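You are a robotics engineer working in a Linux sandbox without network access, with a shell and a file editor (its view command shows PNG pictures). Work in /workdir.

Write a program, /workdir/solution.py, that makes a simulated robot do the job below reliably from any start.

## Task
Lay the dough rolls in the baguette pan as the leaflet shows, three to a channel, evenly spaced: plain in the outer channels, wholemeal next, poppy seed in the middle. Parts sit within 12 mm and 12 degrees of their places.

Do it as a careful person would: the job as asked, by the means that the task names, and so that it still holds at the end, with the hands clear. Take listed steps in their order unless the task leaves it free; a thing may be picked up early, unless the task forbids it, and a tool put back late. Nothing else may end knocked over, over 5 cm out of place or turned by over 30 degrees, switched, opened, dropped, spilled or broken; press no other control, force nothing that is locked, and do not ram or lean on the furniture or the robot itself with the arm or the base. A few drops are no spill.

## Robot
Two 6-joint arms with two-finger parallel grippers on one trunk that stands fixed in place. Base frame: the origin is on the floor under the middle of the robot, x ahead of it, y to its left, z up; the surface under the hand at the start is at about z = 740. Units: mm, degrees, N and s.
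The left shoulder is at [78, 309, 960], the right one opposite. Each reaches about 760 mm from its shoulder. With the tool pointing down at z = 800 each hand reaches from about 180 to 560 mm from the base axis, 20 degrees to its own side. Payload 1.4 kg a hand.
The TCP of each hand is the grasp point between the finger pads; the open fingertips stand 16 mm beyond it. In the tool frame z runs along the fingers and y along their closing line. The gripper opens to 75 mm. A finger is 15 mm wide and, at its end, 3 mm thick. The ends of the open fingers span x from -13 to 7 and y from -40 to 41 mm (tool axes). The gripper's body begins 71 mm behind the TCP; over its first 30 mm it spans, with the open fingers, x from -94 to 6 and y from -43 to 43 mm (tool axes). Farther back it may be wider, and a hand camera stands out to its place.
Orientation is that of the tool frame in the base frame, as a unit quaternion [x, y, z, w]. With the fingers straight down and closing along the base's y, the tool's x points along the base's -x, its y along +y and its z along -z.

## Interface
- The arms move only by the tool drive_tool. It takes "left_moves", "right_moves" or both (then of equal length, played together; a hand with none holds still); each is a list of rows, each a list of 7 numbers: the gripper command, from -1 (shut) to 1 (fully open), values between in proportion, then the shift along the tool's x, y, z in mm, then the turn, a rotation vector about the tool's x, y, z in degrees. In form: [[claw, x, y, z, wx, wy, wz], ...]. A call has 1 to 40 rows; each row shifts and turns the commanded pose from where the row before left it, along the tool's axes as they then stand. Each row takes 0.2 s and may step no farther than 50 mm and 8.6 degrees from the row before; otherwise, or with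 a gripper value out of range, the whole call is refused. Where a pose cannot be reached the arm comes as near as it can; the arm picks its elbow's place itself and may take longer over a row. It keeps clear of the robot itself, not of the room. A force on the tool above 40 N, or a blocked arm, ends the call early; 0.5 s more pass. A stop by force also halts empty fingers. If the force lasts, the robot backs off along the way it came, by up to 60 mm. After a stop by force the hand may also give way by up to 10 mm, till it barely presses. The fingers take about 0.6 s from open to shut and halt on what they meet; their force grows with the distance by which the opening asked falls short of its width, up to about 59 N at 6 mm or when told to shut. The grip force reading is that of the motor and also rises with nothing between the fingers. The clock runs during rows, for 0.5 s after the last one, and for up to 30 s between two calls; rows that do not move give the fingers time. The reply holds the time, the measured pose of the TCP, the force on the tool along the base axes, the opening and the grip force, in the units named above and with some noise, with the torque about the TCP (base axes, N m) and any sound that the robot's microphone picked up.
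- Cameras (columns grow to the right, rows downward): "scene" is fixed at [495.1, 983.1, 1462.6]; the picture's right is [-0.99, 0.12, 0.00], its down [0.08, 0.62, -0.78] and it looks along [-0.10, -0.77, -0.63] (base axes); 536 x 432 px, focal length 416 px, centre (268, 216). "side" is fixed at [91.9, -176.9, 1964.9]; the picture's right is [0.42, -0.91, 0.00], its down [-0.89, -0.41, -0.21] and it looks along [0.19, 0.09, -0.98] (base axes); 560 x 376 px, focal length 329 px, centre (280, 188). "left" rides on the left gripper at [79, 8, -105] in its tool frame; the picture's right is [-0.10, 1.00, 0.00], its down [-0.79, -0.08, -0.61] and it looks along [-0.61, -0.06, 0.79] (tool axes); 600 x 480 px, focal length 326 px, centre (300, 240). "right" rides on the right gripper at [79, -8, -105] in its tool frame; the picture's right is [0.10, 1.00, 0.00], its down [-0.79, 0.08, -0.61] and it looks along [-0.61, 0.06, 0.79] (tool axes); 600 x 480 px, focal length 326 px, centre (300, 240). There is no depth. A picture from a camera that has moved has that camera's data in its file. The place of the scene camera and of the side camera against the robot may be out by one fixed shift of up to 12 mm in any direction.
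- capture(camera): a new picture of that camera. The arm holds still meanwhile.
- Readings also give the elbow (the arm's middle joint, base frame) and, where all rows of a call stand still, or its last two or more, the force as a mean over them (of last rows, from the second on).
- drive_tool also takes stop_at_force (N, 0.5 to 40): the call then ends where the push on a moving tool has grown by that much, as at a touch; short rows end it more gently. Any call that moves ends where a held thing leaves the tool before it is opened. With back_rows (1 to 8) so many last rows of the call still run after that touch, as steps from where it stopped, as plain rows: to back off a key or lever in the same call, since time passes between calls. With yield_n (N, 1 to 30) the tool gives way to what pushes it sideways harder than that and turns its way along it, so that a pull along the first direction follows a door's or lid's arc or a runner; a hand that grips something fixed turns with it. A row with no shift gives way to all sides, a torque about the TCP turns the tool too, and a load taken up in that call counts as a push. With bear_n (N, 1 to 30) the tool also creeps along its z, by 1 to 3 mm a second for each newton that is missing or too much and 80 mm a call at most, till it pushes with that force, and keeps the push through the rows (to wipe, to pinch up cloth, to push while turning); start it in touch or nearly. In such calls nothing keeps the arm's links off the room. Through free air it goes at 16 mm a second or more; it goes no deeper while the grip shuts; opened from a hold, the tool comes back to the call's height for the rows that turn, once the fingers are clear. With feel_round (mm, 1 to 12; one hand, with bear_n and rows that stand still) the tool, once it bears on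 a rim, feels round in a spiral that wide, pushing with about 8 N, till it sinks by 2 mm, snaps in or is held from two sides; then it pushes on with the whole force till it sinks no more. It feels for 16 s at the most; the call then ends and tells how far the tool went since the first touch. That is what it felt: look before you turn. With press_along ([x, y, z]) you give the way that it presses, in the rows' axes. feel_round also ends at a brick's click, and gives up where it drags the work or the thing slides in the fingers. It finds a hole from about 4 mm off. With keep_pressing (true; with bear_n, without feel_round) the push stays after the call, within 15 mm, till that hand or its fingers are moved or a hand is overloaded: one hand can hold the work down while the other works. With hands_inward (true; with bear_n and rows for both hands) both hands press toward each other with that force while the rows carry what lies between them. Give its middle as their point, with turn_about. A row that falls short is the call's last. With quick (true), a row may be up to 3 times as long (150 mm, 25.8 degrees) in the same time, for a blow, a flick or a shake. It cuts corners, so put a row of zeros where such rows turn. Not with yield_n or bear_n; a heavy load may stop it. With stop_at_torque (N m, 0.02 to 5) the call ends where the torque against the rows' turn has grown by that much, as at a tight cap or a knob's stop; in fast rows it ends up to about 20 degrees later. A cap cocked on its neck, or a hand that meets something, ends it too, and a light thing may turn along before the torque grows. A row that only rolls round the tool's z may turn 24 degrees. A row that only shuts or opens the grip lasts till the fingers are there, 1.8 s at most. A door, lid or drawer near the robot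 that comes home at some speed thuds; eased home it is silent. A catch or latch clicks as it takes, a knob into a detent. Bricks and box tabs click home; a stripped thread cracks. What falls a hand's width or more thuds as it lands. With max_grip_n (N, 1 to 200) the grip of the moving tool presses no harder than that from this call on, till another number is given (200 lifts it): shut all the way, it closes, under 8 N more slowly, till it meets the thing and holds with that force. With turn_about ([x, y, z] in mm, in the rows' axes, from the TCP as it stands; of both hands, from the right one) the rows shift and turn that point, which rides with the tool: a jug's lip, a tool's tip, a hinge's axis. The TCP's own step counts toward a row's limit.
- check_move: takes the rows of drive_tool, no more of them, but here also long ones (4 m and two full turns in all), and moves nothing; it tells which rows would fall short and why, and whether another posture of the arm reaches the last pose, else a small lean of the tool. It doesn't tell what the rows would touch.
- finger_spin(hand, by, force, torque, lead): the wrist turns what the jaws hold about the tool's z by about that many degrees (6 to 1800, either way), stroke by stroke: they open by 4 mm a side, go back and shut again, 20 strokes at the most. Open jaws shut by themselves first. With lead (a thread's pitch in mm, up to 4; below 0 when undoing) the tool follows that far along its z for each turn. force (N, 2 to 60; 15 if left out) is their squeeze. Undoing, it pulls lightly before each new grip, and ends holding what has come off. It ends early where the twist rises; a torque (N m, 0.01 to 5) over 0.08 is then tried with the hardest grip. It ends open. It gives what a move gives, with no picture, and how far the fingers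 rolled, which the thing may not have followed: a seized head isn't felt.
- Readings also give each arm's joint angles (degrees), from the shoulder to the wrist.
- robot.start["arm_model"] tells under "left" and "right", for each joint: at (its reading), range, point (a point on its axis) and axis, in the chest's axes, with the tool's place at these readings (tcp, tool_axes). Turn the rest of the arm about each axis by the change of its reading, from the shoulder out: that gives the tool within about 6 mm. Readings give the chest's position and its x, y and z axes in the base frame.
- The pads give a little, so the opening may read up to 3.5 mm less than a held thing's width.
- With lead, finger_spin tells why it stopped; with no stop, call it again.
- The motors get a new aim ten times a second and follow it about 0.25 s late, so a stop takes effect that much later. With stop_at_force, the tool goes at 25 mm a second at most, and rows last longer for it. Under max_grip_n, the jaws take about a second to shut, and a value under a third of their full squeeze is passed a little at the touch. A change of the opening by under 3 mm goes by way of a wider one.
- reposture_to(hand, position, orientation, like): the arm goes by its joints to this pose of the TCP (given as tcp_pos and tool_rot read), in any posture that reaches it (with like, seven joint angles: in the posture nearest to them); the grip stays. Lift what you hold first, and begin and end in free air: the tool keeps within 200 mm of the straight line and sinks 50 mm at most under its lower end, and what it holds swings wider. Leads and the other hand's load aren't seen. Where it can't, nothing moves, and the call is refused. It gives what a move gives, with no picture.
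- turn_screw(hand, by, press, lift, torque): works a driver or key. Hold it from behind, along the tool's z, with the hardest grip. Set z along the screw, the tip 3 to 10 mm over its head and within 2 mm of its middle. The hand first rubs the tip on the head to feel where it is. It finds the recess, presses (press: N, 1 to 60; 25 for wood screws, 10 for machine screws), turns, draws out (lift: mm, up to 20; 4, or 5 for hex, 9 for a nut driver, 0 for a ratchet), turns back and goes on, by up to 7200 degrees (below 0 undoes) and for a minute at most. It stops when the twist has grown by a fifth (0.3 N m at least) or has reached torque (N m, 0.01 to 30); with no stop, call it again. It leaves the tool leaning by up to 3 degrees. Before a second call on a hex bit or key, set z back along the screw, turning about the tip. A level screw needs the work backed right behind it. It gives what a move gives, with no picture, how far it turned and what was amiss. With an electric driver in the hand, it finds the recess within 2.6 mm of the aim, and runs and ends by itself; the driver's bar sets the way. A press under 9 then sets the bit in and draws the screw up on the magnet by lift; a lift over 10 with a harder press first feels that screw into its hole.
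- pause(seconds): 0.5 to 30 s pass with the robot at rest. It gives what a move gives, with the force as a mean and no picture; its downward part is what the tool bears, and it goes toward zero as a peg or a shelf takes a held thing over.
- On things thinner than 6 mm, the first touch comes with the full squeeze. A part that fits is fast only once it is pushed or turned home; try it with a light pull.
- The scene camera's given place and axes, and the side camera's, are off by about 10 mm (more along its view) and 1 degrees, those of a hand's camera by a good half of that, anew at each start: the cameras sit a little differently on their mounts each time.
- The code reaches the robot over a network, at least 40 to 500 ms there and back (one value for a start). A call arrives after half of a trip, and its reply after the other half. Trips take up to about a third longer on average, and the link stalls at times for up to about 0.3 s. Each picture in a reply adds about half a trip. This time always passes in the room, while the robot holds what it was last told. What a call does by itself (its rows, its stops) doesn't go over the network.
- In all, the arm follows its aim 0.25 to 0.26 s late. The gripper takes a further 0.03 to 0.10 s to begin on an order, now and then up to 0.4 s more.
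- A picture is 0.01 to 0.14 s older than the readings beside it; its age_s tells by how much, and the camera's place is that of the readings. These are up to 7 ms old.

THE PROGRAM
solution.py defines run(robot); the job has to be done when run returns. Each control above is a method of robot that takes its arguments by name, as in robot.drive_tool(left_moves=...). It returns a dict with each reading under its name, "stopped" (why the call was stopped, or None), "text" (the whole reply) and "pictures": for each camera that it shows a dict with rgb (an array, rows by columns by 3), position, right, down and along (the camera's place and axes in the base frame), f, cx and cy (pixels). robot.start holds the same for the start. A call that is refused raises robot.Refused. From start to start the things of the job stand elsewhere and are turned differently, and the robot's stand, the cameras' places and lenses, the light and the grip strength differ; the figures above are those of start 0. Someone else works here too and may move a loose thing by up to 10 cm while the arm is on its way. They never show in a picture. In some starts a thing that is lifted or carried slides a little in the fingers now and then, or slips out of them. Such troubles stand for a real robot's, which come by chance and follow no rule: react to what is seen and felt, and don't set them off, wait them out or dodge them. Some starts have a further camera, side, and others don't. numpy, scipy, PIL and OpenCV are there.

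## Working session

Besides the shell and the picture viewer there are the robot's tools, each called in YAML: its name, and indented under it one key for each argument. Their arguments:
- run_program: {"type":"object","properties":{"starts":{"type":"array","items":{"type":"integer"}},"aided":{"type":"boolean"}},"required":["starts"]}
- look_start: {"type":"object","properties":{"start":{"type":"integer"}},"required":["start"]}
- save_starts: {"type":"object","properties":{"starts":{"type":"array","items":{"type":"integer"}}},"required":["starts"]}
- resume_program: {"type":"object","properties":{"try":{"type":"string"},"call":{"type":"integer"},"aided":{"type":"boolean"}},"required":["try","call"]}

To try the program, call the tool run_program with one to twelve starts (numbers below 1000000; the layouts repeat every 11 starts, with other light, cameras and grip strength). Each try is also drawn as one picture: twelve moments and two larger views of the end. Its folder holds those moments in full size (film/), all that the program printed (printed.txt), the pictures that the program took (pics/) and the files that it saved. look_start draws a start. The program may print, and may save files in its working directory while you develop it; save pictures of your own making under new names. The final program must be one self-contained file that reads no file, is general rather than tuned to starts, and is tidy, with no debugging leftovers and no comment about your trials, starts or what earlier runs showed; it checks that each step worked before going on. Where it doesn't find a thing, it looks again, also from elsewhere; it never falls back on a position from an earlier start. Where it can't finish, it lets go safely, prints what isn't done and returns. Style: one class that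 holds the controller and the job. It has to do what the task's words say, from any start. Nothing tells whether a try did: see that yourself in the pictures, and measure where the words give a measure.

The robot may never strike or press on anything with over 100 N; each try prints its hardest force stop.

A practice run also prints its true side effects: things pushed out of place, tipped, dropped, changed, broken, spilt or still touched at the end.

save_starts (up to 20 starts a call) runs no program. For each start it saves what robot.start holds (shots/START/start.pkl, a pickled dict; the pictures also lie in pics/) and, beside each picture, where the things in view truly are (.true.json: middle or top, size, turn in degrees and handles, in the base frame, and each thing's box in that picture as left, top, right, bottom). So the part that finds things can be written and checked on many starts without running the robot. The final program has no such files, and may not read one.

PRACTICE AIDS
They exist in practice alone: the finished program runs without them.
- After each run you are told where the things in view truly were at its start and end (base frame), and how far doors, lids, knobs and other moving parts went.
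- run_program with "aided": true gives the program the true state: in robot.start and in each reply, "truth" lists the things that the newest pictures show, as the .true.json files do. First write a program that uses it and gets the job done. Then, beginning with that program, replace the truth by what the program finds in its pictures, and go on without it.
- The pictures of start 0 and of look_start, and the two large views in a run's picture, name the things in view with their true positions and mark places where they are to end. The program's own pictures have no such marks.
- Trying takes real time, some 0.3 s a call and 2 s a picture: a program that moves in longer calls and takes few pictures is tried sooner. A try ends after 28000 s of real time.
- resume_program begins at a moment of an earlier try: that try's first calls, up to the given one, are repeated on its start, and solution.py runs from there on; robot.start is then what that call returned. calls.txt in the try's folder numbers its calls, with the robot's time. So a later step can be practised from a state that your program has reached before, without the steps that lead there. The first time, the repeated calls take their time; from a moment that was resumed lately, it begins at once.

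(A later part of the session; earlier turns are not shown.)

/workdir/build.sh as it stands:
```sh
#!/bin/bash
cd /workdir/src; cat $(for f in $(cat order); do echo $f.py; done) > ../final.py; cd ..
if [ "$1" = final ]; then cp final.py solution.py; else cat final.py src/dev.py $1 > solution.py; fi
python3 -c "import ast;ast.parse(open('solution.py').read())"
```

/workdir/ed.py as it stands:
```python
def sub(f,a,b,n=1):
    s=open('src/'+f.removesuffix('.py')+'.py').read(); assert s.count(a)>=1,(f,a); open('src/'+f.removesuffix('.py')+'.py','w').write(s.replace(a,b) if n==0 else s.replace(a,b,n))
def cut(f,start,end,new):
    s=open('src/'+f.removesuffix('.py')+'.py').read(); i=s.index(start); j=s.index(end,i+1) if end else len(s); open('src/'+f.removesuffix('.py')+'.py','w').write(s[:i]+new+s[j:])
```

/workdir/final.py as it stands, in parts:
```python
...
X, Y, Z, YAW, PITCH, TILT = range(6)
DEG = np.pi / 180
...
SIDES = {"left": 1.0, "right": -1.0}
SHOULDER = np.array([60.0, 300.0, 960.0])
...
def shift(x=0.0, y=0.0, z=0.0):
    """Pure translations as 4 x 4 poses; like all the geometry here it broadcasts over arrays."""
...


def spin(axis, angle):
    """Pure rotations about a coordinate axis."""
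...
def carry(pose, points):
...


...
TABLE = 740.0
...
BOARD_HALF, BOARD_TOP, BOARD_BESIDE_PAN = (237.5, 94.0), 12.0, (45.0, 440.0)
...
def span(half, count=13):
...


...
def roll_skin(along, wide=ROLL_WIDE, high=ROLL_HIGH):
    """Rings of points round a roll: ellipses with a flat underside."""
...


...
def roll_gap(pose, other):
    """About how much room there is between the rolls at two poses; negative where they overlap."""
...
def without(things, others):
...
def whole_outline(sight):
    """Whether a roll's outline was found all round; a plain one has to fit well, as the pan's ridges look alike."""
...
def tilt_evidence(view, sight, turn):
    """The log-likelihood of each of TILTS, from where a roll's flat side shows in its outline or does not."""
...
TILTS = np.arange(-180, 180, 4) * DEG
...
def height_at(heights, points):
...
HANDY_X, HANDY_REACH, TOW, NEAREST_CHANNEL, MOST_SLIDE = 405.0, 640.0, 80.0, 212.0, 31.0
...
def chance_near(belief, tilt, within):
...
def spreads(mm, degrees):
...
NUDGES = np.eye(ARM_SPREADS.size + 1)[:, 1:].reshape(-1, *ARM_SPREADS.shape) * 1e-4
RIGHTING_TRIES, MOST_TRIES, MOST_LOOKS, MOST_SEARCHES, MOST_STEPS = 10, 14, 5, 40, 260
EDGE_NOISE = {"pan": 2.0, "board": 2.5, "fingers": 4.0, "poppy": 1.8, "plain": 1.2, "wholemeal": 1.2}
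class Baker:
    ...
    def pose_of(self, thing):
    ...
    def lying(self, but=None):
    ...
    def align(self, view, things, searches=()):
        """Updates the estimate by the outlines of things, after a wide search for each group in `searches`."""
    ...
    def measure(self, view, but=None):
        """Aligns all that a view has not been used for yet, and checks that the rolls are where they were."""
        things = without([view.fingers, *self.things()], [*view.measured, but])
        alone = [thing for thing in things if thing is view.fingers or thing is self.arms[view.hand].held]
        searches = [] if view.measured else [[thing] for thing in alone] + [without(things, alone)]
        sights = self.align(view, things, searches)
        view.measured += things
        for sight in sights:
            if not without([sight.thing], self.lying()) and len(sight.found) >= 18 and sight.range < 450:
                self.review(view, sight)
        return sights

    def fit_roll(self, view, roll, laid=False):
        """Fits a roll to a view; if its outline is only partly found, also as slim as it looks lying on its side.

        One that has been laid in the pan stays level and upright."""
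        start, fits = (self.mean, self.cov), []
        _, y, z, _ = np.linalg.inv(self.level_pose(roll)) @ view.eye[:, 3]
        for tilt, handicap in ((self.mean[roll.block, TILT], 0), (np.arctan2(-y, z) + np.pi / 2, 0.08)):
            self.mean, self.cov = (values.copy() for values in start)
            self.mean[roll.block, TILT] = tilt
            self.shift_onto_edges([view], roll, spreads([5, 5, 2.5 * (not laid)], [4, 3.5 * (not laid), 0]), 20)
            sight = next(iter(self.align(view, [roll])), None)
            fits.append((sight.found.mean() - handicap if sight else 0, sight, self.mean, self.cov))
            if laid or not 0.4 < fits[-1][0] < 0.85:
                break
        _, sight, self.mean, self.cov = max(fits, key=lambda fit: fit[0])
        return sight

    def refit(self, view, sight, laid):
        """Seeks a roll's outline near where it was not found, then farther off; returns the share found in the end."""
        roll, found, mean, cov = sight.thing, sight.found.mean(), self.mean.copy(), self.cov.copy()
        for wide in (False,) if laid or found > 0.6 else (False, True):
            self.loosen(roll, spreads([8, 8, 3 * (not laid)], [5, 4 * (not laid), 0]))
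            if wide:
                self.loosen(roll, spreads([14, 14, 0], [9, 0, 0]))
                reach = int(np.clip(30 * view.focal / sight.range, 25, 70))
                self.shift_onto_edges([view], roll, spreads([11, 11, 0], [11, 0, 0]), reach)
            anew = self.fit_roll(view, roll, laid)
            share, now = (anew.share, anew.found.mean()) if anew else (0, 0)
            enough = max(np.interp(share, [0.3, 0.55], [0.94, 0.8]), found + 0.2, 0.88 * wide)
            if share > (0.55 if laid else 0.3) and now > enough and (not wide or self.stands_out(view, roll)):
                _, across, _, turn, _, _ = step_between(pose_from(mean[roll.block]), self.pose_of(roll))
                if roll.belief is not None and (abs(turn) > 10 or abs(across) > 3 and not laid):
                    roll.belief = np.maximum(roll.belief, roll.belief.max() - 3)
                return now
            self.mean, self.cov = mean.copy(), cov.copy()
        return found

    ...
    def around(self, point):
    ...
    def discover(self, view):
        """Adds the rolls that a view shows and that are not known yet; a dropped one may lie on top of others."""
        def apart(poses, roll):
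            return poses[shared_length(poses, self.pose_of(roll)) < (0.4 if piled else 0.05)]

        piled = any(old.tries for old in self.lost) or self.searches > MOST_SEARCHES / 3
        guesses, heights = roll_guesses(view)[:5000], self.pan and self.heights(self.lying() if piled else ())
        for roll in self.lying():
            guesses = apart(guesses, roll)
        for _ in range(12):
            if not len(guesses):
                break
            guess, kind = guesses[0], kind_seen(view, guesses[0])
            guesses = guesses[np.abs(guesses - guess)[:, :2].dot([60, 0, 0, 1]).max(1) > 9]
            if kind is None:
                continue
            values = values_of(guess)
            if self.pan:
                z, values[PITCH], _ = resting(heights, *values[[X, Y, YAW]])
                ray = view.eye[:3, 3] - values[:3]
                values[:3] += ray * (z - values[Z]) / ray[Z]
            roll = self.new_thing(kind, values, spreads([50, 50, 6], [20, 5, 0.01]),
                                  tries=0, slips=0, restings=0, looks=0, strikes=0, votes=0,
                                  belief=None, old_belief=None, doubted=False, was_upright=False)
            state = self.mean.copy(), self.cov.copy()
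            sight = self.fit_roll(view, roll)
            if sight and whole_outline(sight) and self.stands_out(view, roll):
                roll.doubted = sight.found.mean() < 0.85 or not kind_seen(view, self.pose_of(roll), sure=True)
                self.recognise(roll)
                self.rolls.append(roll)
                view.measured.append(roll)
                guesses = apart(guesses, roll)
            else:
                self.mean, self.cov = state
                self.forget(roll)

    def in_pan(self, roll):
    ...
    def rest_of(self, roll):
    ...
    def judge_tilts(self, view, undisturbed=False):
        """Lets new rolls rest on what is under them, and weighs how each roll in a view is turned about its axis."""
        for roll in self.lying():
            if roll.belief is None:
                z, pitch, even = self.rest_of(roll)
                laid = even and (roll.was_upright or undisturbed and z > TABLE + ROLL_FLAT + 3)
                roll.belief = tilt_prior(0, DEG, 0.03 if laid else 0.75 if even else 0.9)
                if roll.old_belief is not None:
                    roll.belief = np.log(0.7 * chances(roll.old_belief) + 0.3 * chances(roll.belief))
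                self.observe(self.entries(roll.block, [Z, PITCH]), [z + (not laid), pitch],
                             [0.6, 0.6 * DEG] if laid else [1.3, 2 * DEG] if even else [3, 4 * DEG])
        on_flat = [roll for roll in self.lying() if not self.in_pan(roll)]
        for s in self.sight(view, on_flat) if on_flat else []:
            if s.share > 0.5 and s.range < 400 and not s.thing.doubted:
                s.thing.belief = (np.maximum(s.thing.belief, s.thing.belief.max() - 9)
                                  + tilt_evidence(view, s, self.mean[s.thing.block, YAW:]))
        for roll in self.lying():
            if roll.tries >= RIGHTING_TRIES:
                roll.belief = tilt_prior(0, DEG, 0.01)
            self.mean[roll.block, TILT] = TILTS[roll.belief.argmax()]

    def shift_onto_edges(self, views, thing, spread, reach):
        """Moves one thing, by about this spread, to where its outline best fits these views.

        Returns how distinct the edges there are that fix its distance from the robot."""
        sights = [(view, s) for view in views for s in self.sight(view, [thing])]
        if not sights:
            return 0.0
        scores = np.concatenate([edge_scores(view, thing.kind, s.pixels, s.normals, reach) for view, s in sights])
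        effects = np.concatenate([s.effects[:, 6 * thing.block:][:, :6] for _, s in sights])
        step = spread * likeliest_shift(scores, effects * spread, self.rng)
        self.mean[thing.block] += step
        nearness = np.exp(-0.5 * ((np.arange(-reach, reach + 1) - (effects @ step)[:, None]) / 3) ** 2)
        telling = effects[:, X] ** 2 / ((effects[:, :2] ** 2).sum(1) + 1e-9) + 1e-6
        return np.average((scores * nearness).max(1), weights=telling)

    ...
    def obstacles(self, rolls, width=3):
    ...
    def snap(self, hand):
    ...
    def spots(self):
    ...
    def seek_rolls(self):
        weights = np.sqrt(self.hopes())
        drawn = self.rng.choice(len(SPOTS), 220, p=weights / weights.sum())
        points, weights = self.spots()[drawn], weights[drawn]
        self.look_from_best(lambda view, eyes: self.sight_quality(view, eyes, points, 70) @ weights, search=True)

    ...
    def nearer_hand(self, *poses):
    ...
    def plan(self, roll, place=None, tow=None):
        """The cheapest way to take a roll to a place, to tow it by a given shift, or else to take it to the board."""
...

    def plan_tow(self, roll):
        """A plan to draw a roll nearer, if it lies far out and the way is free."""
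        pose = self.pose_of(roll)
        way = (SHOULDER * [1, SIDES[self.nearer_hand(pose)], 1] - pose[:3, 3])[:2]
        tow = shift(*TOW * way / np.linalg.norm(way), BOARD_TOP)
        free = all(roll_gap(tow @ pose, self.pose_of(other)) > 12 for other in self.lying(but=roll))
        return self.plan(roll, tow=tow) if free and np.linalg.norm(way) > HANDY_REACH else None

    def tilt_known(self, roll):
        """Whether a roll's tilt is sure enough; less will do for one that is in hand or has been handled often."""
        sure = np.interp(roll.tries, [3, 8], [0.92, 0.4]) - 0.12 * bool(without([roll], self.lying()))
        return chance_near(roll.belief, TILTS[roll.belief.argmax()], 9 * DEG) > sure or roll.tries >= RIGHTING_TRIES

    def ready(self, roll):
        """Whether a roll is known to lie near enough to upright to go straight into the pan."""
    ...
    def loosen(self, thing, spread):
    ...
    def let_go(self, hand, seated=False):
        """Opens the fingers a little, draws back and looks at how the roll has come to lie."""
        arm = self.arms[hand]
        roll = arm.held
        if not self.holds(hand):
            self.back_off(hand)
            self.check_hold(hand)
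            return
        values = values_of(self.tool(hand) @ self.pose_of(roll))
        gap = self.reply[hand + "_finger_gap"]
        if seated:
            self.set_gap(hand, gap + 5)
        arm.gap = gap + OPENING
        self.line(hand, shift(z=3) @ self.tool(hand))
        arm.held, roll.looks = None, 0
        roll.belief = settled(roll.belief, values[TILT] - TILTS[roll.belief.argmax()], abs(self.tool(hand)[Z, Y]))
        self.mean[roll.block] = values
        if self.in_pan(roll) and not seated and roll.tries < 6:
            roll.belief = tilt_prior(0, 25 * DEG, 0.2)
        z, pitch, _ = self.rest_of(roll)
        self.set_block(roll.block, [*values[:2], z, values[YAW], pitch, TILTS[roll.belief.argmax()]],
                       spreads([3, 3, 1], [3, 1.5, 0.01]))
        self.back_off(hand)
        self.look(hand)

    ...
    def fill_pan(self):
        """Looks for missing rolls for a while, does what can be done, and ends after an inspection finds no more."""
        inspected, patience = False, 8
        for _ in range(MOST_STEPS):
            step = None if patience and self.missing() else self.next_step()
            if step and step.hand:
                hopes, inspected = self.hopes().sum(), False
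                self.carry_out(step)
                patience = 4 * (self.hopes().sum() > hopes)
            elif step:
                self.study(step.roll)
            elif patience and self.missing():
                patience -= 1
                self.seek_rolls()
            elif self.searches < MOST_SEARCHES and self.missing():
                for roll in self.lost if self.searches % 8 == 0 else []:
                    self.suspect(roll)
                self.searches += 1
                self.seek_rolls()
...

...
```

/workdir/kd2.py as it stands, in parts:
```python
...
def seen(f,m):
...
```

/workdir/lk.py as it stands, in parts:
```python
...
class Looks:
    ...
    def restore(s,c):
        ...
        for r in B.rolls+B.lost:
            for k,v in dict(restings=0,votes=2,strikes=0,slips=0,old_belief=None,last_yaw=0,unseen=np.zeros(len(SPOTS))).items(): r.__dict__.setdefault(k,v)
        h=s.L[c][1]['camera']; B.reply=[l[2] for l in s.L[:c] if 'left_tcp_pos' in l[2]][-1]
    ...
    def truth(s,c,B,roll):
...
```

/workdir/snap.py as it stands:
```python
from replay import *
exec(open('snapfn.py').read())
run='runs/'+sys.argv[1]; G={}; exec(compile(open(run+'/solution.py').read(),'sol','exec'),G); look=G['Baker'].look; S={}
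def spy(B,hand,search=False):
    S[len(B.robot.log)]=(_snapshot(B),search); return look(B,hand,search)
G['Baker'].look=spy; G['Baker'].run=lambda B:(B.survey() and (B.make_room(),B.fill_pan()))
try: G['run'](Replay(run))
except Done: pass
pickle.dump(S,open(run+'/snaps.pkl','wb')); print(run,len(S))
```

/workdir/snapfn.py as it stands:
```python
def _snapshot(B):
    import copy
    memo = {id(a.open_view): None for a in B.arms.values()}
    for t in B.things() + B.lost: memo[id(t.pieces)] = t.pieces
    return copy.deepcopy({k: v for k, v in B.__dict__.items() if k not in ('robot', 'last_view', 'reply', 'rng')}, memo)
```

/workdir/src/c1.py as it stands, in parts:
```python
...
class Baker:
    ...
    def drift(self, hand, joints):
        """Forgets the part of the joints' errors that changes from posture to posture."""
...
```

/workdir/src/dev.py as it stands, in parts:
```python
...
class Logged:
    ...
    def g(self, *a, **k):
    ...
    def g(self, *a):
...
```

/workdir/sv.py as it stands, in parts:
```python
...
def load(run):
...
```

```bash
cd /workdir && python3 - <<'EOF'
import pickle,glob
for run in sorted(glob.glob('runs/03[6-9]*')):
    L=pickle.load(open(run+'/log.pkl','rb')); old=None; out=[]
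    for c,(n,k,r) in enumerate(L):
        for t in r.get('truth',[]):
            if 'pan' in t['name']:
                now=(*t['centre'][:2],t['yaw'])
                if now!=old: out.append(f'c{c}:{now[0]:.0f},{now[1]:.0f},{now[2]:.0f}'); old=now
    print(run,' '.join(out)[:230])
EOF
sed -n '/ c330 /,/ c413 /p' runs/039_start65/trace.txt | cut -c1-190
```

```text
runs/036_start11 c0:380,-5,-90
runs/036_start15 c0:380,45,-90
runs/036_start18 c0:380,95,-90
runs/036_start21 c0:430,-55,-90
runs/036_start30 c0:430,95,-90
runs/036_start34 c0:429,85,-90 c160:428,84,-90
runs/037_start18 c0:380,95,-90
runs/037_start35 c0:380,45,-90
runs/037_start39 c0:380,-55,-90
runs/037_start40 c0:380,95,-90
runs/037_start43 c0:430,-55,-90 c395:428,-55,-90 c744:427,-55,-90 c774:428,-55,-90
runs/037_start47 c0:330,45,-90 c40:335,46,-90 c41:339,46,-90 c42:344,46,-90 c43:347,47,-90 c45:351,47,-90 c46:357,47,-90 c48:362,48,-90
runs/038_start44 c0:380,-5,-90
runs/038_start45 c0:429,85,-90 c221:428,84,-90
runs/038_start47 c0:330,45,-90 c39:335,46,-90 c40:336,46,-90 c41:344,46,-90 c43:348,46,-90 c45:362,48,-90
runs/038_start48 c0:380,45,-90
runs/038_start49 c0:380,-5,-90
runs/038_start52 c0:430,95,-90
runs/038_start53 c0:380,-5,-90
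runs/039_start56 c0:429,85,-90 c159:428,84,-90
runs/039_start57 c0:380,45,-90
runs/039_start58 c0:330,45,-90 c40:333,45,-90 c41:338,46,-90 c42:342,46,-90 c43:346,47,-90 c45:352,47,-90 c46:356,47,-90 c47:359,48,-90
runs/039_start61 c0:380,-55,-90
runs/039_start62 c0:380,95,-90
runs/039_start65 c0:430,-55,-90 c363:425,-55,-89 c366:425,-56,-89 c861:425,-55,-89
 602.6 c330 p88   look r n15 [fi100 po100* pl100 wh95 bo62] po[ 438. -501.  766.] y90 p1 t0(0.88) |err[ 2.5 -0.8  0.3] y0 T1
 602.6 c330 p88 PLAN right po[ 438. -501.  766.] y90 p1 t0(0.88) |err[ 2.5 -0.8  0.3] y0 T1 -> 7 try4 cost1.1 s-14 lean0 pitch7 depth0.2 gap55 slide0 elbow70 (0s)
 604.6 c332 p89   look r n15 [fi100 po100* pl100 wh89 bo58] po[ 437. -501.  766.] y90 p0 t-0(0.89) |err[ 2.4 -0.8  0.4] y0 T1
 606.7 c334 p90   look r n15 [fi100 po100* pl100 wh97 bo58] po[ 437. -501.  766.] y90 p0 t0(0.89) |err[ 2.4 -0.7  0.5] y0 T1
 609.7 c336 p90   ease True miss[-1.  -1.1 -0.3] [ 436.5 -515.8  781.3] lean0 pitch7 F[-0.4  0.2  1.5]
 612.1 c337 p90   gap 0 -> 32.7
 612.1 c337 p90   pick True gap 32.7
 614.3 c339 p91   look r n15 [fi81 po100* pl100 wh90 bo71] po[ 438. -503.  836.] y90 p-1 t0(0.89) |err[ 1.3 -1.1  0.5] y0 T0
 619.3 c342 p92   look r n15 [fi64 po96* wh98 pl67 wh75 pa52 bo88] po[ 428. -255.  795.] y90 p1 t1(0.89) |err[-0.4 -0.3 -2.3] y-0 T1
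 624.0 c345 p92   ease True miss[-0.2  0.6 -0.8] [ 430.1 -259.   774.1] lean0 pitch7 F[ 1.1 -1.3  1.9]
 624.0 c345 p92   seat0 T1 at [430.0, -244.0, 762.0] tool [ 430.1 -259.   774.1] F[ 1.1 -1.3  1.9]
 628.4 c346 p92   pressed T2 at [431.0, -243.0, 761.0] tool [ 431.4 -259.3  772.9] F[-4.  -0.6  2.7]
 628.4 c346 p92   seat1 T2 at [431.0, -243.0, 761.0] tool [ 431.4 -259.3  772.9] F[-4.  -0.6  2.7]
 630.1 c347 p92   gap 38 -> 37.5
 631.4 c348 p92   back T2 at [431.0, -243.0, 761.0] tool [ 430.  -256.6  777.2] F[-1.4 -0.7 -1.2]
 633.2 c350 p93   look r n15 [fi94 po65* wh96 pl72 wh100 pa42 bo97] po[ 431. -245.  759.] y90 p0 t0(0.87) |err[-0.  -1.7  0.1] y1 T2
 633.2 c350 p93 STUDY po[762. 244. 757.] y159 p-6 t0(0.34) |err[-0.9  0.3 -0.2] y-0 T26 (0s)
 641.9 c353 p94   look l n15 [fi89 wh93 po59 pa40 bo64] wh[668. 421. 765.] y84 p-0 t0(0.20) |err[-0.8 -0.1  0. ] y0 T1
 641.9 c353 p94   studied from 51 r305 found 0.59 share 1.00 -> 0:0.32 -40:0.26 -64:0.15 | err[-0.9  0.1 -0.1] y-0 T26
 641.9 c353 p94 PLAN left po[762. 244. 757.] y159 p-6 t0(0.32) |err[-0.9  0.1 -0.1] y-0 T26 -> tow try0 cost12.5 s57 lean12 pitch-41 depth4.0 gap49 slide0 elbow37 (1s)
 646.2 c355 p95   look l n15 [fi86 wh91 pl57 po63* wh48? pa55 bo100] po[763. 244. 756.] y159 p-7 t0(0.35) |err[-0.1 -0.4 -1.7] y0 T26
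 648.6 c357 p96   look l n15 [fi87 wh94 po90* wh50? pa41 bo100] po[765. 243. 755.] y159 p-7 t0(0.38) |err[ 1.6 -0.8 -2.1] y0 T26
 655.5 c360 p96   ease True miss[ 0.5 -0.7 -0.4] [712.6 260.6 769.6] lean12 pitch-40 F[-4.5  0.8  1.4]
 657.8 c361 p96   gap 0 -> 29.1
 657.8 c361 p96   pick True gap 29.1
 669.1 c365 p96   back T40 at [686.0, 241.0, 759.0] tool [633.6 266.9 786. ] F[-1.6 -0.1 -1.6]
 671.1 c367 p97   forget pl[587. 133. 759.] y90 p1 t0(0.96) |err[ 7.8 -2.9 -0.4] y1 T5
 671.1 c367 p97   look l n14 [fi91 wh93 pl24? po26* wh29 pa6 bo81] po[681. 238. 759.] y160 p-5 t0(0.22) |err[-2.4  1.7  3.1] y-0 T56
 671.1 c367 p97 seek
 675.6 c369 p98   look l n14 [fi89 po48* pl25 wh48 po35 wh58 pl50 pa37 bo83] po[428. 134. 759.] y89 p-0 t0(0.96) |err[7.6 1.5 0. ] y2 T2
 675.6 c369 p98 seek
 679.9 c371 p99   look l n14 [fi92 wh50?* wh66 po29? pl25 pl52? pl0 pa43 bo100] wh[507. -56. 759.] y-90 p1 t0(0.97) |err[ 4.9 -2.8 -0.4] y-0 T4
 679.9 c371 p99 seek
 686.3 c373 p100   look l n15 [fi87 po52* wh94 wh97 pa29 bo100] po[679. 238. 759.] y161 p-3 t0(0.24) |err[-3.6  2.3  2.7] y1 T56
 686.3 c373 p100 seek
 690.2 c375 p101   forget wh[765. 433. 758.] y116 p-1 t0(0.25) |err[-2.1 -5.7  3. ] y16 T31
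 690.2 c375 p101   look l n14 [fi89 po41* wh70 pl20 wh20 pl58 po73 wh94 pl56? pa34 bo100] po[428. 135. 759.] y89 p-0 t0(0.96) |err[7.5 1.6 0. ] y2 T2
 690.2 c375 p101 STUDY pl[ 585. -243.  759.] y88 p-2 t-0(0.96) |err[ 2.9 -1.8 -0.6] y1 T2 (0s)
 700.7 c378 p102   look r n14 [fi91 wh98 pl59* po54 pl100 pa30] pl[ 585. -243.  759.] y88 p-2 t0(0.96) |err[ 3.  -1.8 -0.6] y1 T2
 700.7 c378 p102   studied from -18 r229 found 0.59 share 1.00 -> 0:0.96 | err[ 3.  -1.8 -0.6] y1 T2
 700.7 c378 p102 PLAN left pl[439. 369. 765.] y90 p-0 t0(0.99) |err[-0.8  0.3  0.2] y0 T1 -> 0 try0 cost3.2 s5 lean-4 pitch16 depth-1.2 gap55 slide0 elbow93 (0s)
 710.5 c381 p103   look l n14 [fi94 pl100* pl100 wh88 bo95] pl[439. 369. 765.] y90 p-0 t0(0.99) |err[-0.8  0.3  0.2] y0 T1
 713.0 c383 p104   look l n14 [fi92 pl100* bo70] pl[439. 369. 765.] y90 p-0 t-0(0.99) |err[-0.8  0.3  0.2] y0 T1
 717.7 c386 p104   ease True miss[-0.1 -0.2 -1.3] [437.9 373.8 780.6] lean-4 pitch15 F[-0.4  0.5  0.7]
 720.1 c387 p104   gap 0 -> 33.5
 720.1 c387 p104   pick True gap 33.5
 722.3 c389 p105   look l n14 [fi84 pl100* pl100 wh80 bo100] pl[434. 389. 832.] y90 p1 t-0(0.99) |err[-1.6  0.7 -0.7] y-0 T1
 730.0 c392 p106   look l n14 [fi70 pl94* wh100 po4? po32 pa38 bo88] pl[581. 147. 793.] y91 p-1 t1(0.99) |err[ 3.4 -0.7  4.1] y1 T2
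 734.1 c394 p106   ease False miss[ 3.2  3.9 30.5] [588.2 143.6 805.8] lean-5 pitch16 F[-8.   3.9  9.3]
 745.3 c398 p107   look l n14 [fi80 pl100* po44 wh100 pa24 bo100] pl[414. 357. 802.] y-32 p1 t3(0.99) |err[-1.9  0.6  0.9] y0 T3
 751.5 c402 p108   look l n14 [fi82 pl100* po25 wh94 pa0 bo100] pl[405. 366. 801.] y-1 p-0 t4(0.99) |err[-0.4  0.5  1.9] y-0 T4
 755.3 c404 p108   ease True miss[ 0.8 -0.1  1.1] [398.  365.1 782.6] lean0 pitch14 F[ 1.8 -0.6  3.2]
 756.9 c405 p108   back T1 at [393.0, 364.0, 767.0] tool [397.5 365.3 785.3] F[ 0.7  0.2 -2.3]
 758.9 c407 p109   look l n14 [fi90 pl100* po17? wh95 pa9 bo100] pl[395. 364. 766.] y-1 p-0 t-0(0.98) |err[1.9 0.  0.6] y-0 T1
 758.9 c407 p109 seek
 762.8 c409 p110   forget po[427. 135. 759.] y89 p-0 t-0(0.96) |err[7.5 1.7 0.2] y2 T2
 762.8 c409 p110   look l n14 [fi89 po20? wh54* po64 wh71 wh86 wh94 wh50 pa17 bo89] wh[500. 139. 759.] y88 p-3 t-0(0.96) |err[ 2.   0.1 -0.1] y1 T2
 762.8 c409 p110 seek
 767.1 c411 p111   look l n16 [fi84 wh93 pl57 wh67 pl71 po43 pa48 bo100] po[420. 128. 765.] y83 p6 t0(0.10) |err[-0.4 -4.6  6.1] y-4 T2
 767.1 c411 p111 STUDY po[420. 128. 765.] y83 p6 t0(0.10) |err[-0.4 -4.6  6.1] y-4 T2 (0s)
 770.6 c413 p112   look l n16 [fi79 po44* wh98 pl78 wh75 pl77 pa15 bo25] po[419. 128. 766.] y84 p4 t0(0.10) |err[-0.6 -5.5  6.4] y-3 T2
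```

```bash
cd /workdir && while pgrep -f snap.py >/dev/null; do sleep 3; done; ls runs/*/snaps.pkl | tr '\n' ' '; cat > pf.py <<'EOF'
"""pf.py RUN... : what a loosened pan gains in each look"""
exec(open('lk.py').read())
def loosen_pan(self, spread):
    effects = np.zeros((len(self.mean), 6, 3))
    for thing in [self.pan] + [r for r in self.lying() if self.in_pan(r)]:
        x, y = (self.mean[thing.block] - self.mean[self.pan.block])[:2]
        effects[thing.block, [X, Y, YAW]] = [[1, 0, -y], [0, 1, x], [0, 0, 1]]
    effects = effects.reshape(-1, 3) * spread
    self.cov += effects @ effects.T
rows=[]
for run in sys.argv[1:]:
    K=Looks(run)
    for c in K.S:
        res=[]
        for loose in (0,1):
            B,h,_=K.restore(c); v=B.snap(h); B.drift(h,v.joints); p0=B.mean[B.pan.block].copy()
            group=[B.pan]+[r for r in B.lying() if B.in_pan(r)]
            if loose: loosen_pan(B,[6,6,1.2*DEG])
            things=[v.fingers,*B.things()]; alone=[t for t in things if t is v.fingers or t is B.arms[h].held]
            S=B.align(v,things,[[t] for t in alone]+[without(things,alone)])
            own=[s.found for s in S if not without([s.thing],group)]; rest=[s.found for s in S if without([s.thing],group+alone)]
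            f=np.concatenate(own+[np.zeros(0)]); g=np.concatenate(rest+[np.zeros(0)])
            res+=[len(f),f.sum(),len(g),g.sum()]
            if len(f)<25 or (not loose and f.mean()>.62): break
        tp=[t for t in K.L[c][2]['truth'] if 'pan' in t['name']]
        rows.append((run,c,res,B.mean[B.pan.block]-p0,(np.array(tp[0]['centre'][:2])-p0[:2]) if tp else None))
pickle.dump(rows,open(f'/tmp/pf_{sys.argv[1]}.pkl','wb'))
EOF
(time python3 pf.py 039_start65 039_start62) 2>&1 | tail -4 & (python3 pf.py 039_start58 $(ls -d runs/03[78]*/snaps.pkl 2>/dev/null | cut -d/ -f2 | head -2)) 2>&1 | tail -3; wait
```

```text
runs/023_start1/snaps.pkl runs/023_start3/snaps.pkl runs/025_start12/snaps.pkl runs/025_start17/snaps.pkl runs/025_start19/snaps.pkl runs/025_start21/snaps.pkl runs/029_start29/snaps.pkl runs/029_start32/snaps.pkl runs/031_start0/snaps.pkl runs/031_start1/snaps.pkl runs/031_start10/snaps.pkl runs/031_start5/snaps.pkl runs/031_start7/snaps.pkl runs/031_start8/snaps.pkl runs/033_start7/snaps.pkl runs/035_start5/snaps.pkl runs/035_start7/snaps.pkl runs/036_start11/snaps.pkl runs/036_start15/snaps.pkl runs/036_start18/snaps.pkl runs/036_start21/snaps.pkl runs/036_start30/snaps.pkl runs/036_start34/snaps.pkl runs/037_start18/snaps.pkl runs/037_start35/snaps.pkl runs/037_start39/snaps.pkl runs/037_start40/snaps.pkl runs/037_start43/snaps.pkl runs/037_start47/snaps.pkl runs/039_start58/snaps.pkl runs/039_start62/snaps.pkl runs/039_start65/snaps.pkl 
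real	1m22.560s
user	1m21.238s
sys	0m0.574s
```

```bash
cd /workdir && cat > pf2.py <<'EOF'
import pickle,glob,numpy as np
np.set_printoptions(precision=1,suppress=True)
rows=sum((pickle.load(open(f,'rb')) for f in sorted(glob.glob('/tmp/pf_*.pkl'))),[])
print(len(rows),'looks;',sum(len(r[2])>4 for r in rows),'retried')
for run,c,res,d,err in rows:
    if len(res)>4:
        gain=(res[5]+res[7])-(res[1]+res[3]); 
        if gain>0.1*res[0] or (err is not None and np.abs(err).max()>4 and '65' in run): print(run[4:],c,f'n{res[0]} {res[1]/res[0]:.2f}->{res[5]/max(res[4],1):.2f} gain {gain:.0f} shift',d[:2],f'{d[3]*57.3:.1f}','true',err)
EOF
python3 pf2.py | head -90
```

```text
861 looks; 74 retried
start58 115 n30 0.60->0.86 gain 5 shift [ 1.  -2.5] -0.1 true [ 1.5 -0.1]
start58 285 n39 0.54->0.81 gain 17 shift [-0.1  1.2] 0.4 true [ 1.3 -0.6]
start58 304 n56 0.52->0.82 gain 16 shift [-1.9  1.6] 0.4 true [ 1.2 -0.5]
start58 361 n47 0.47->0.76 gain 13 shift [-0.  -1.4] -0.4 true [ 1.2 -0.6]
start58 381 n31 0.39->0.83 gain 16 shift [ 0.9 -2.3] -0.1 true [ 1.1 -0.5]
start58 521 n50 0.60->0.84 gain 13 shift [-0.6  2.6] -0.0 true [ 1.  -0.4]
start58 574 n42 0.45->0.88 gain 17 shift [ 1.1 -1.3] -0.1 true [ 1.1 -0.5]
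start58 588 n74 0.59->0.92 gain 21 shift [ 1.3 -3.1] -0.3 true [ 1.2 -0.5]
start18 282 n27 0.44->0.92 gain 14 shift [ 0.3 -2. ] -0.6 true [2.1 0.2]
start18 292 n33 0.36->0.94 gain 18 shift [ 0.5 -0.2] -0.6 true [2.1 0.2]
start18 311 n26 0.54->0.88 gain 10 shift [ 0.3 -0.3] -0.5 true [2.1 0.2]
start18 525 n52 0.42->0.88 gain 23 shift [-0.7  1.6] 0.1 true [1.8 0.6]
start35 431 n55 0.42->0.83 gain 22 shift [ 0.6 -2. ] -0.4 true [-0.5 -1. ]
start65 308 n50 0.60->0.80 gain 14 shift [-0.6 -1.5] -0.0 true [-0.2 -0.1]
start65 357 n27 0.41->0.65 gain 6 shift [-0.9 -3.3] -0.3 true [-0.3 -0.2]
start65 367 n67 0.18->0.74 gain 43 shift [-7.1  0.4] 0.4 true [-5.3 -1.2]
start65 369 n117 0.46->0.64 gain 39 shift [-4.4  0.2] 0.9 true [-5.4 -1.3]
start65 371 n194 0.45->0.45 gain 4 shift [-2.2  0.3] 0.4 true [-5.4 -1.3]
start65 375 n204 0.49->0.48 gain 13 shift [-2.9  0.8] 0.3 true [-5.4 -1.3]
start65 398 n44 0.36->0.72 gain 15 shift [ -0. -10.] 0.7 true [-5.3 -1.3]
start65 402 n53 0.38->0.77 gain 21 shift [ 0.4 -2. ] 1.0 true [-5.4 -1.3]
start65 407 n63 0.41->0.71 gain 18 shift [ 1.4 -2.6] 0.7 true [-5.3 -1.3]
start65 409 n119 0.42->0.60 gain 18 shift [-2.4  0.5] 0.2 true [-5.3 -1.4]
start65 415 n169 0.59->0.63 gain 0 shift [0.5 3. ] 0.2 true [-5.3 -1.3]
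start65 422 n118 0.48->0.61 gain 16 shift [1.3 1.9] 0.7 true [-5.3 -1.3]
start65 433 n31 0.26->0.60 gain 13 shift [ 1.3 -2.7] 0.8 true [-5.3 -1.3]
start65 435 n172 0.49->0.50 gain 3 shift [-2.1 -0.1] 0.4 true [-5.4 -1.4]
start65 437 n48 0.38->0.75 gain 18 shift [-1.9 -0.1] 0.5 true [-5.4 -1.3]
start65 439 n92 0.47->0.55 gain 23 shift [-3.4 -0.1] 0.2 true [-5.4 -1.3]
start65 591 n138 0.59->0.60 gain 1 shift [-1.6  1.3] -0.5 true [-5.8 -1.5]
start65 633 n31 0.42->0.64 gain 8 shift [-5.7 -1.5] 1.1 true [-5.8 -1.5]
start65 643 n91 0.53->0.52 gain 0 shift [-0.1  3.7] 0.2 true [-5.8 -1.5]
start65 645 n45 0.42->0.38 gain 0 shift [-0.5  1.7] 0.8 true [-5.8 -1.5]
start65 647 n32 0.12->0.57 gain 7 shift [-2.2  0.7] 0.7 true [-5.8 -1.4]
start65 652 n45 0.22->0.61 gain 19 shift [-0.3 -1.2] 0.5 true [-5.8 -1.4]
start65 666 n63 0.25->0.55 gain 16 shift [-8.7 -1.9] 1.3 true [-5.9 -1.4]
start65 670 n38 0.29->0.42 gain 5 shift [-0.2 -4.2] -0.1 true [-5.9 -1.4]
start65 672 n64 0.50->0.56 gain 4 shift [-1.  -1.2] -0.3 true [-5.9 -1.5]
start65 676 n41 0.37->0.66 gain 13 shift [-4.6 -3.1] 0.7 true [-5.9 -1.5]
start65 678 n25 0.28->0.33 gain 1 shift [ 1.7 -0.7] -0.2 true [-5.9 -1.5]
start65 699 n30 0.17->0.84 gain 22 shift [-2.  -3.3] 0.5 true [-5.8 -1.5]
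start65 725 n47 0.57->0.65 gain 3 shift [-0.4 -1.8] -0.2 true [-5.8 -1.5]
start65 731 n38 0.47->0.58 gain 5 shift [ 0.  -1.9] 0.1 true [-5.9 -1.5]
start65 733 n33 0.30->0.39 gain 2 shift [-2.4 -3.1] 0.5 true [-5.9 -1.5]
start65 755 n52 0.54->0.67 gain 6 shift [ 0.6 -3.8] -0.1 true [-5.9 -1.5]
start65 792 n53 0.57->0.83 gain 12 shift [ 1.  -2.6] 0.5 true [-6.  -1.5]
start65 794 n40 0.40->0.95 gain 19 shift [ 2.3 -2.9] 0.6 true [-6.  -1.5]
start65 799 n56 0.55->0.88 gain 19 shift [ 2.5 -3.2] 0.6 true [-6.  -1.5]
start65 802 n45 0.33->0.57 gain 12 shift [-3.6  1.6] 1.3 true [-6.  -1.5]
start65 814 n51 0.24->0.60 gain 20 shift [-0.   1.6] 1.0 true [-6.  -1.5]
start65 816 n32 0.25->0.62 gain 14 shift [-0.1 -7.7] -0.2 true [-6.  -1.5]
start65 818 n73 0.53->0.58 gain 3 shift [-1.  -1.8] -0.1 true [-6.  -1.5]
start65 824 n74 0.61->0.75 gain 8 shift [-0.6 -1.3] -0.1 true [-6.  -1.5]
start65 840 n65 0.62->0.85 gain 15 shift [ 2.8 -2.7] 0.3 true [-6.  -1.5]
start65 842 n59 0.51->0.80 gain 17 shift [ 1. -3.] 0.3 true [-6.  -1.6]
start65 850 n67 0.57->0.79 gain 24 shift [ 0.6 -2.8] 0.5 true [-6.  -1.5]
start65 907 n75 0.52->0.66 gain 11 shift [ 2.8 -4. ] 0.2 true [-6.1 -0.6]
start65 943 n58 0.57->0.53 gain -4 shift [-0.9  0.6] -0.1 true [-6.2 -0.6]
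start65 966 n78 0.56->0.63 gain 16 shift [-1.2 -2.6] -0.0 true [-6.3 -0.6]
start65 972 n71 0.59->0.78 gain 7 shift [ 0.4 -3.7] 0.3 true [-6.3 -0.6]
start65 985 n68 0.54->0.83 gain 18 shift [ 2.6 -3.8] 0.2 true [-6.3 -0.6]
start65 996 n76 0.54->0.56 gain 0 shift [-0.2 -2.5] -0.2 true [-6.3 -0.6]
start65 998 n43 0.49->0.80 gain 12 shift [ 1.3 -3.6] 0.1 true [-6.3 -0.6]
start65 1006 n83 0.60->0.62 gain -6 shift [ 0.3 -2. ] -0.1 true [-6.3 -0.6]
start62 144 n26 0.27->0.65 gain 10 shift [0.2 1.9] -0.0 true [ 1.3 -0.6]
start62 152 n29 0.52->0.86 gain 11 shift [-1.4  1.4] -0.1 true [ 1.3 -0.6]
start62 448 n33 0.55->0.61 gain 4 shift [-1.3  1. ] -0.2 true [ 1.2 -0.2]
start62 543 n55 0.49->0.87 gain 20 shift [-0.1 -1.8] -0.2 true [ 1.  -0.6]
```

```bash
cd /workdir && cat > zs.py <<'EOF'
"""measured height and pitch of rolls on the boards against their true tilt, from snapshots"""
exec(open('lk.py').read())
rows=[]
for run in sys.argv[1:]:
    K=Looks(run); seen={}
    for c in K.S:
        B,h,_=K.restore(c)
        if not K.L[c][2].get('truth'): continue
        for r in B.lying():
            if r.belief is None or B.in_pan(r) or not (r.looks>=1): continue
            t,e=K.truth(c,B,r)
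            if t is None or np.linalg.norm(e[:2])>8: continue
            key=(r.kind,tuple(t['centre']),t['tilt'],r.looks)
            if key in seen: continue
            z,pitch,even=B.rest_of(r); seen[key]=1
            if not even: continue
            sd=np.sqrt(np.diag(B.cov)).reshape(-1,6)[r.block]
            rows.append((run,c,r.kind,r.looks,r.tries,t['tilt'],z,B.mean[r.block,Z]-z,B.mean[r.block,PITCH]/DEG,sd[Z],sd[PITCH]/DEG,chance_near(r.belief,0,12*DEG),t['centre'][2]))
pickle.dump(rows,open(f'/tmp/zs_{sys.argv[1]}.pkl','wb'))
EOF
python3 zs.py 036_start11 036_start15 036_start18 036_start21 036_start30 036_start34 035_start5 035_start7 & python3 zs.py 037_start18 037_start35 037_start39 037_start40 037_start43 037_start47 039_start58 039_start62 039_start65; wait
python3 - <<'EOF'
import pickle,glob,numpy as np
rows=sum((pickle.load(open(f,'rb')) for f in glob.glob('/tmp/zs_*.pkl')),[])
for name,sel in (('upright',lambda t:t<12),('mid',lambda t:12<=t<120),('back',lambda t:t>=120)):
  for lk in ((1,1),(2,9)):
    R=[r for r in rows if sel(r[5]) and r[6]>760 and lk[0]<=r[3]<=lk[1]]
    if not R: continue
    dz=np.array([r[7] for r in R]); p=np.abs([r[8] for r in R])
    print(name,lk,len(R),'dz',np.percentile(dz,[2,10,50,90,98]).round(1),'pitch',np.percentile(p,[10,50,90,98]).round(1),'sd',np.median([r[9] for r in R]).round(2),np.median([r[10] for r in R]).round(2))
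for r in rows:
    if r[5]>=120 and r[6]>760: print(r[0][4:],r[1],r[2][:2],'looks',r[3],'T',r[5],'dz %.1f pitch %.1f up %.2f'%(r[7],r[8],r[11]),r[12])
EOF
```

```text
upright (1, 1) 115 dz [-0.9 -0.2  0.3  0.8  1.4] pitch [0.  0.3 0.6 1.4] sd 0.81 1.02
upright (2, 9) 225 dz [-0.5 -0.2  0.3  0.9  1.3] pitch [0.  0.1 0.4 0.5] sd 0.39 0.26
mid (1, 1) 19 dz [-2.6 -0.7  0.3  1.   2.2] pitch [0.2 0.5 2.1 2.9] sd 0.89 1.21
mid (2, 9) 37 dz [-2.3 -0.   1.1  2.4  4.3] pitch [0.3 2.5 3.5 3.9] sd 0.68 0.57
back (1, 1) 9 dz [-1.6 -1.4  0.1  1.4  3.5] pitch [0.2 0.6 2.2 4.5] sd 0.86 1.24
back (2, 9) 18 dz [-1.2 -0.4  0.9  2.3  2.5] pitch [1.1 1.5 2.7 4.4] sd 0.73 0.57
start21 275 po looks 1 T 143 dz 0.1 pitch -0.2 up 0.39 764.0
start21 277 po looks 2 T 143 dz 1.1 pitch 1.7 up 0.01 764.0
start21 279 po looks 3 T 143 dz 0.6 pitch 2.0 up 0.00 764.0
start21 281 po looks 4 T 143 dz 0.5 pitch 2.0 up 0.00 764.0
start21 305 po looks 1 T 143 dz 0.4 pitch 0.6 up 0.00 764.0
start21 307 po looks 2 T 143 dz 0.4 pitch 1.0 up 0.00 764.0
start21 309 po looks 3 T 143 dz 0.4 pitch 1.2 up 0.00 764.0
start39 473 wh looks 1 T 143 dz -0.3 pitch 0.5 up 0.30 764.0
start39 475 wh looks 2 T 143 dz -0.5 pitch 0.7 up 0.01 764.0
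start39 477 wh looks 3 T 143 dz -0.2 pitch 1.7 up 0.00 764.0
start39 479 wh looks 4 T 143 dz -0.2 pitch 1.3 up 0.00 764.0
start39 503 wh looks 1 T 143 dz 0.1 pitch -0.1 up 0.00 764.0
start39 505 wh looks 2 T 143 dz -0.4 pitch 1.6 up 0.00 764.0
start43 252 po looks 1 T 143 dz 0.7 pitch 0.6 up 0.40 764.0
start43 254 po looks 2 T 143 dz 1.8 pitch 1.3 up 0.01 764.0
start43 256 po looks 3 T 143 dz 1.8 pitch 1.3 up 0.00 764.0
start43 258 po looks 4 T 143 dz 1.7 pitch 1.4 up 0.00 764.0
start43 283 po looks 1 T 143 dz 4.0 pitch 1.4 up 0.03 764.0
start43 285 po looks 2 T 143 dz 2.0 pitch 1.5 up 0.05 764.0
start43 287 po looks 3 T 143 dz 1.2 pitch 1.6 up 0.00 764.0
start43 551 wh looks 1 T 143 dz -1.6 pitch 1.4 up 0.05 764.0
start43 577 wh looks 2 T 143 dz -1.5 pitch 1.5 up 0.01 764.0
start62 532 po looks 1 T 162 dz -1.4 pitch -5.1 up 0.37 766.0
start62 534 po looks 2 T 162 dz 2.5 pitch -5.3 up 0.66 766.0
start65 252 po looks 1 T 128 dz 0.8 pitch -0.5 up 0.27 768.0
start65 254 po looks 2 T 128 dz 2.3 pitch -2.7 up 0.32 768.0
start65 256 po looks 3 T 128 dz 2.4 pitch -2.7 up 0.04 768.0
```

```bash
cd /workdir && cat > e56.py <<'EOF'
from ed import *
# pitch as evidence of the tilt
sub('c2','''                                  + tilt_evidence(view, s, self.mean[s.thing.block, YAW:]))
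''','''                                  + tilt_evidence(view, s, self.mean[s.thing.block, YAW:]))
                self.weigh_pitch(s.thing)
''')
sub('c2','''    def shift_onto_edges(self''','''    def weigh_pitch(self, roll):
        """Counts, once, what a roll's measured pitch tells: only on its flat side does it lie truly level."""
        pitch, index = self.mean[roll.block, PITCH], 6 * roll.block + PITCH
        if abs(pitch) > DEG or not self.tilt_known(roll):
            spread = np.sqrt(self.cov[index, index] + (0.25 * DEG) ** 2)
            odds = self.rest_of(roll)[2] * max(np.log(max(1.8 * DEG / spread, 1)) - (pitch / spread) ** 2 / 2, -3.5)
            roll.belief, roll.level_odds = roll.belief + (odds - roll.level_odds) * (np.abs(TILTS) < 14 * DEG), odds

    def shift_onto_edges(self''')
sub('c2','looks=0, strikes=0, votes=0,','looks=0, strikes=0, votes=0, level_odds=0.0,')
sub('c6','arm.held, roll.looks = None, 0\n','arm.held, roll.looks, roll.level_odds = None, 0, 0.0\n')
sub('c5','''        sure = np.interp(roll.tries, [3, 8], [0.92, 0.4]) - 0.12 * bool(without([roll], self.lying()))
''','''        sure = np.interp(roll.tries - roll.slips, [3, 8], [0.92, 0.4]) - 0.12 * bool(without([roll], self.lying()))
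''')
# a second, wider fit
sub('c2','''                self.loosen(roll, spreads([14, 14, 0], [9, 0, 0]))
                reach = int(np.clip(30 * view.focal / sight.range, 25, 70))
                self.shift_onto_edges([view], roll, spreads([11, 11, 0], [11, 0, 0]), reach)
            anew = self.fit_roll(view, roll, laid)
''','''                self.loosen(roll, spreads([14, 14, 0], [9, 0, 0]))
                self.search_widely(view, sight)
            anew = self.fit_roll(view, roll, laid)
''')
sub('c2','''    def refit(self''','''    def search_widely(self, view, sight):
        reach = int(np.clip(30 * view.focal / sight.range, 25, 70))
        self.shift_onto_edges([view], sight.thing, spreads([11, 11, 0], [11, 0, 0]), reach)

    def refit(self''')
sub('c2','''            sight = self.fit_roll(view, roll)
            if sight and whole_outline''','''            sight = self.fit_roll(view, roll)
            if sight and sight.found.mean() > 0.55 and not whole_outline(sight):
                self.mean, self.cov = (values.copy() for values in state)
                self.search_widely(view, sight)
                sight = self.fit_roll(view, roll)
            if sight and whole_outline''')
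# a pushed pan
sub('c2','''        sights = self.align(view, things, searches)
        view.measured += things
''','''        prior = self.mean.copy(), self.cov.copy()
        sights = self.align(view, things, searches)
        if searches and self.leaflet is not None and self.pan is not but:
            sights = self.follow_pan(view, things, searches, prior, sights)
        view.measured += things
''')
sub('c2','''    def fit_roll(self''','''    def follow_pan(self, view, things, searches, prior, sights):
        """Aligns a view again if the pan and the rolls in it fit badly, in case it has been pushed."""
        load = [self.pan, *filter(self.in_pan, self.lying())]
        found = np.concatenate([[]] + [s.found for s in sights if not without([s.thing], load)])
        if len(found) < 40 or found.mean() > 0.5:
            return sights
        first, (self.mean, self.cov) = (self.mean, self.cov), prior
        effects = np.zeros(self.mean.shape + (3,))
        for thing in load:
            x, y = (self.mean[thing.block] - self.mean[self.pan.block])[:2]
            effects[thing.block, [X, Y, YAW]] = np.array([[1, 0, -y], [0, 1, x], [0, 0, 1]]) * [6, 6, 1.2 * DEG]
        self.cov += effects.reshape(-1, 3) @ effects.reshape(-1, 3).T
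        anew = self.align(view, things, searches)
        if sum(s.found.sum() for s in anew) >= sum(s.found.sum() for s in sights) + 25:
            return anew
        self.mean, self.cov = first
        return sights

    def fit_roll(self''')
# tows that keep off the pan
cut('c5','    def plan_tow','    def tilt_known','''    def plan_tow(self, roll):
        """A plan to draw a roll nearer, if it lies far out, by a way that is free and keeps off the pan if it can."""
        pose, ground, tows = self.pose_of(roll), self.obstacles([], 11), []
        way = SHOULDER * [1, SIDES[self.nearer_hand(pose)], 1] - pose[:3, 3]
        skin = carry(pose, roll_skin(span(78, 27))[:, ::24].reshape(-1, 3))
        for turn in np.array([0, 15, -15, 30, -30]) * DEG if np.hypot(*way[:2]) > HANDY_REACH else []:
            tow = shift(*spin(Z, turn)[:2, :2] @ way[:2] * TOW / np.hypot(*way[:2]), BOARD_TOP)
            swept = skin + np.linspace(0.25, 1, 10)[:, None, None] * tow[:3, 3]
            if all(roll_gap(tow @ pose, self.pose_of(other)) > 12 for other in self.lying(but=roll)):
                tows.append(((height_at(ground, swept) > TABLE + BOARD_TOP + 1).sum(), tow))
        plans = (self.plan(roll, tow=tow) for _, tow in sorted(tows, key=lambda option: option[0]))
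        return next(filter(None, plans), None)

''')
# searching
sub('c4','''        weights = np.sqrt(self.hopes())
''','''        """Looks where a missing roll is likeliest to show; in a long search, every other time at one spot closely."""
        hopes = self.hopes()
        if self.searches % 2:
            hopes = hopes * self.around(self.rng.choice(self.spots(), p=hopes ** 2 / (hopes @ hopes)))
        weights = np.sqrt(hopes)
''')
sub('c6','if self.searches % 8 == 0 else []','if self.searches % 16 == 0 else []')
sub('c1','MOST_SEARCHES, MOST_STEPS = 10, 14, 5, 40, 260','MOST_SEARCHES, MOST_STEPS = 10, 14, 5, 80, 320')
sub('c2','self.searches > MOST_SEARCHES / 3','self.searches > MOST_SEARCHES / 5')
EOF
python3 e56.py && sed -i "s/dict(restings=0,votes=2,/dict(level_odds=0.0,restings=0,votes=2,/" lk.py && ./build.sh && awk 'length>120{print FILENAME": "FNR": "length}' final.py; python3 dsc.py 039_start58 666 326 71 99; grep -n "self.leaflet" src/*.py
```

```text
71 guesses 3837 near ranks [ 26  34 142 166 186] [array([642., 324.,  18.]), array([642., 330.,  12.])]
   fit wholemeal [654.8 326.2 751.6] found 0.58 share 1.00 ['4/6', '3/12'] whole False kind wholemeal strength [0.26, 0.51, 1.56, 1.77] miss [0.88, 1.93, 2.83]
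   fit wholemeal [661.6 327.8 749.9] found 0.69 share 1.00 ['6/6', '5/12'] whole False kind wholemeal strength [0.4, 1.19, 1.64, 1.79] miss [0.46, 1.02, 2.22]
   fit wholemeal [651.7 325.4 752.3] found 0.53 share 0.97 ['4/6', '2/12'] whole False kind wholemeal strength [0.26, 0.43, 1.57, 1.73] miss [0.78, 1.78, 2.55]
   added 0
99 guesses 1901 near ranks [107 159 165 179 192] [array([648., 324.,  12.]), array([666., 312.,   0.])]
   fit wholemeal [652.5 326.5 753.5] found 0.90 share 0.27 ['0/0', '1/2'] whole False kind wholemeal strength [0.9, 0.96, 1.17, 1.47] miss [0.22, 0.27, 0.98]
   fit wholemeal [652.5 326.5 753.4] found 0.90 share 0.27 ['0/0', '1/2'] whole False kind wholemeal strength [0.89, 0.96, 1.16, 1.47] miss [0.23, 0.25, 0.98]
   added 0
src/c1.py:56:        self.pan, self.leaflet, self.boards, self.rolls = None, None, {}, []
src/c1.py:143:        stamp(heights, self.leaflet @ shift(150), (150, LEAFLET_HALF),
src/c2.py:65:                free &= ~behind_leaflet(self.leaflet, carry(own[0], points), view.eye[:3, 3])
src/c2.py:122:        if searches and self.leaflet is not None and self.pan is not but:
src/c2.py:364:            self.leaflet = self.pose_of(self.pan) @ shift(LEAFLET_FOOT)
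src/c2.py:390:        self.leaflet = self.pose_of(self.pan) @ shift(LEAFLET_FOOT)
src/c4.py:44:        clear &= ~behind_leaflet(self.leaflet, points, eyes[..., :3, 3])
```

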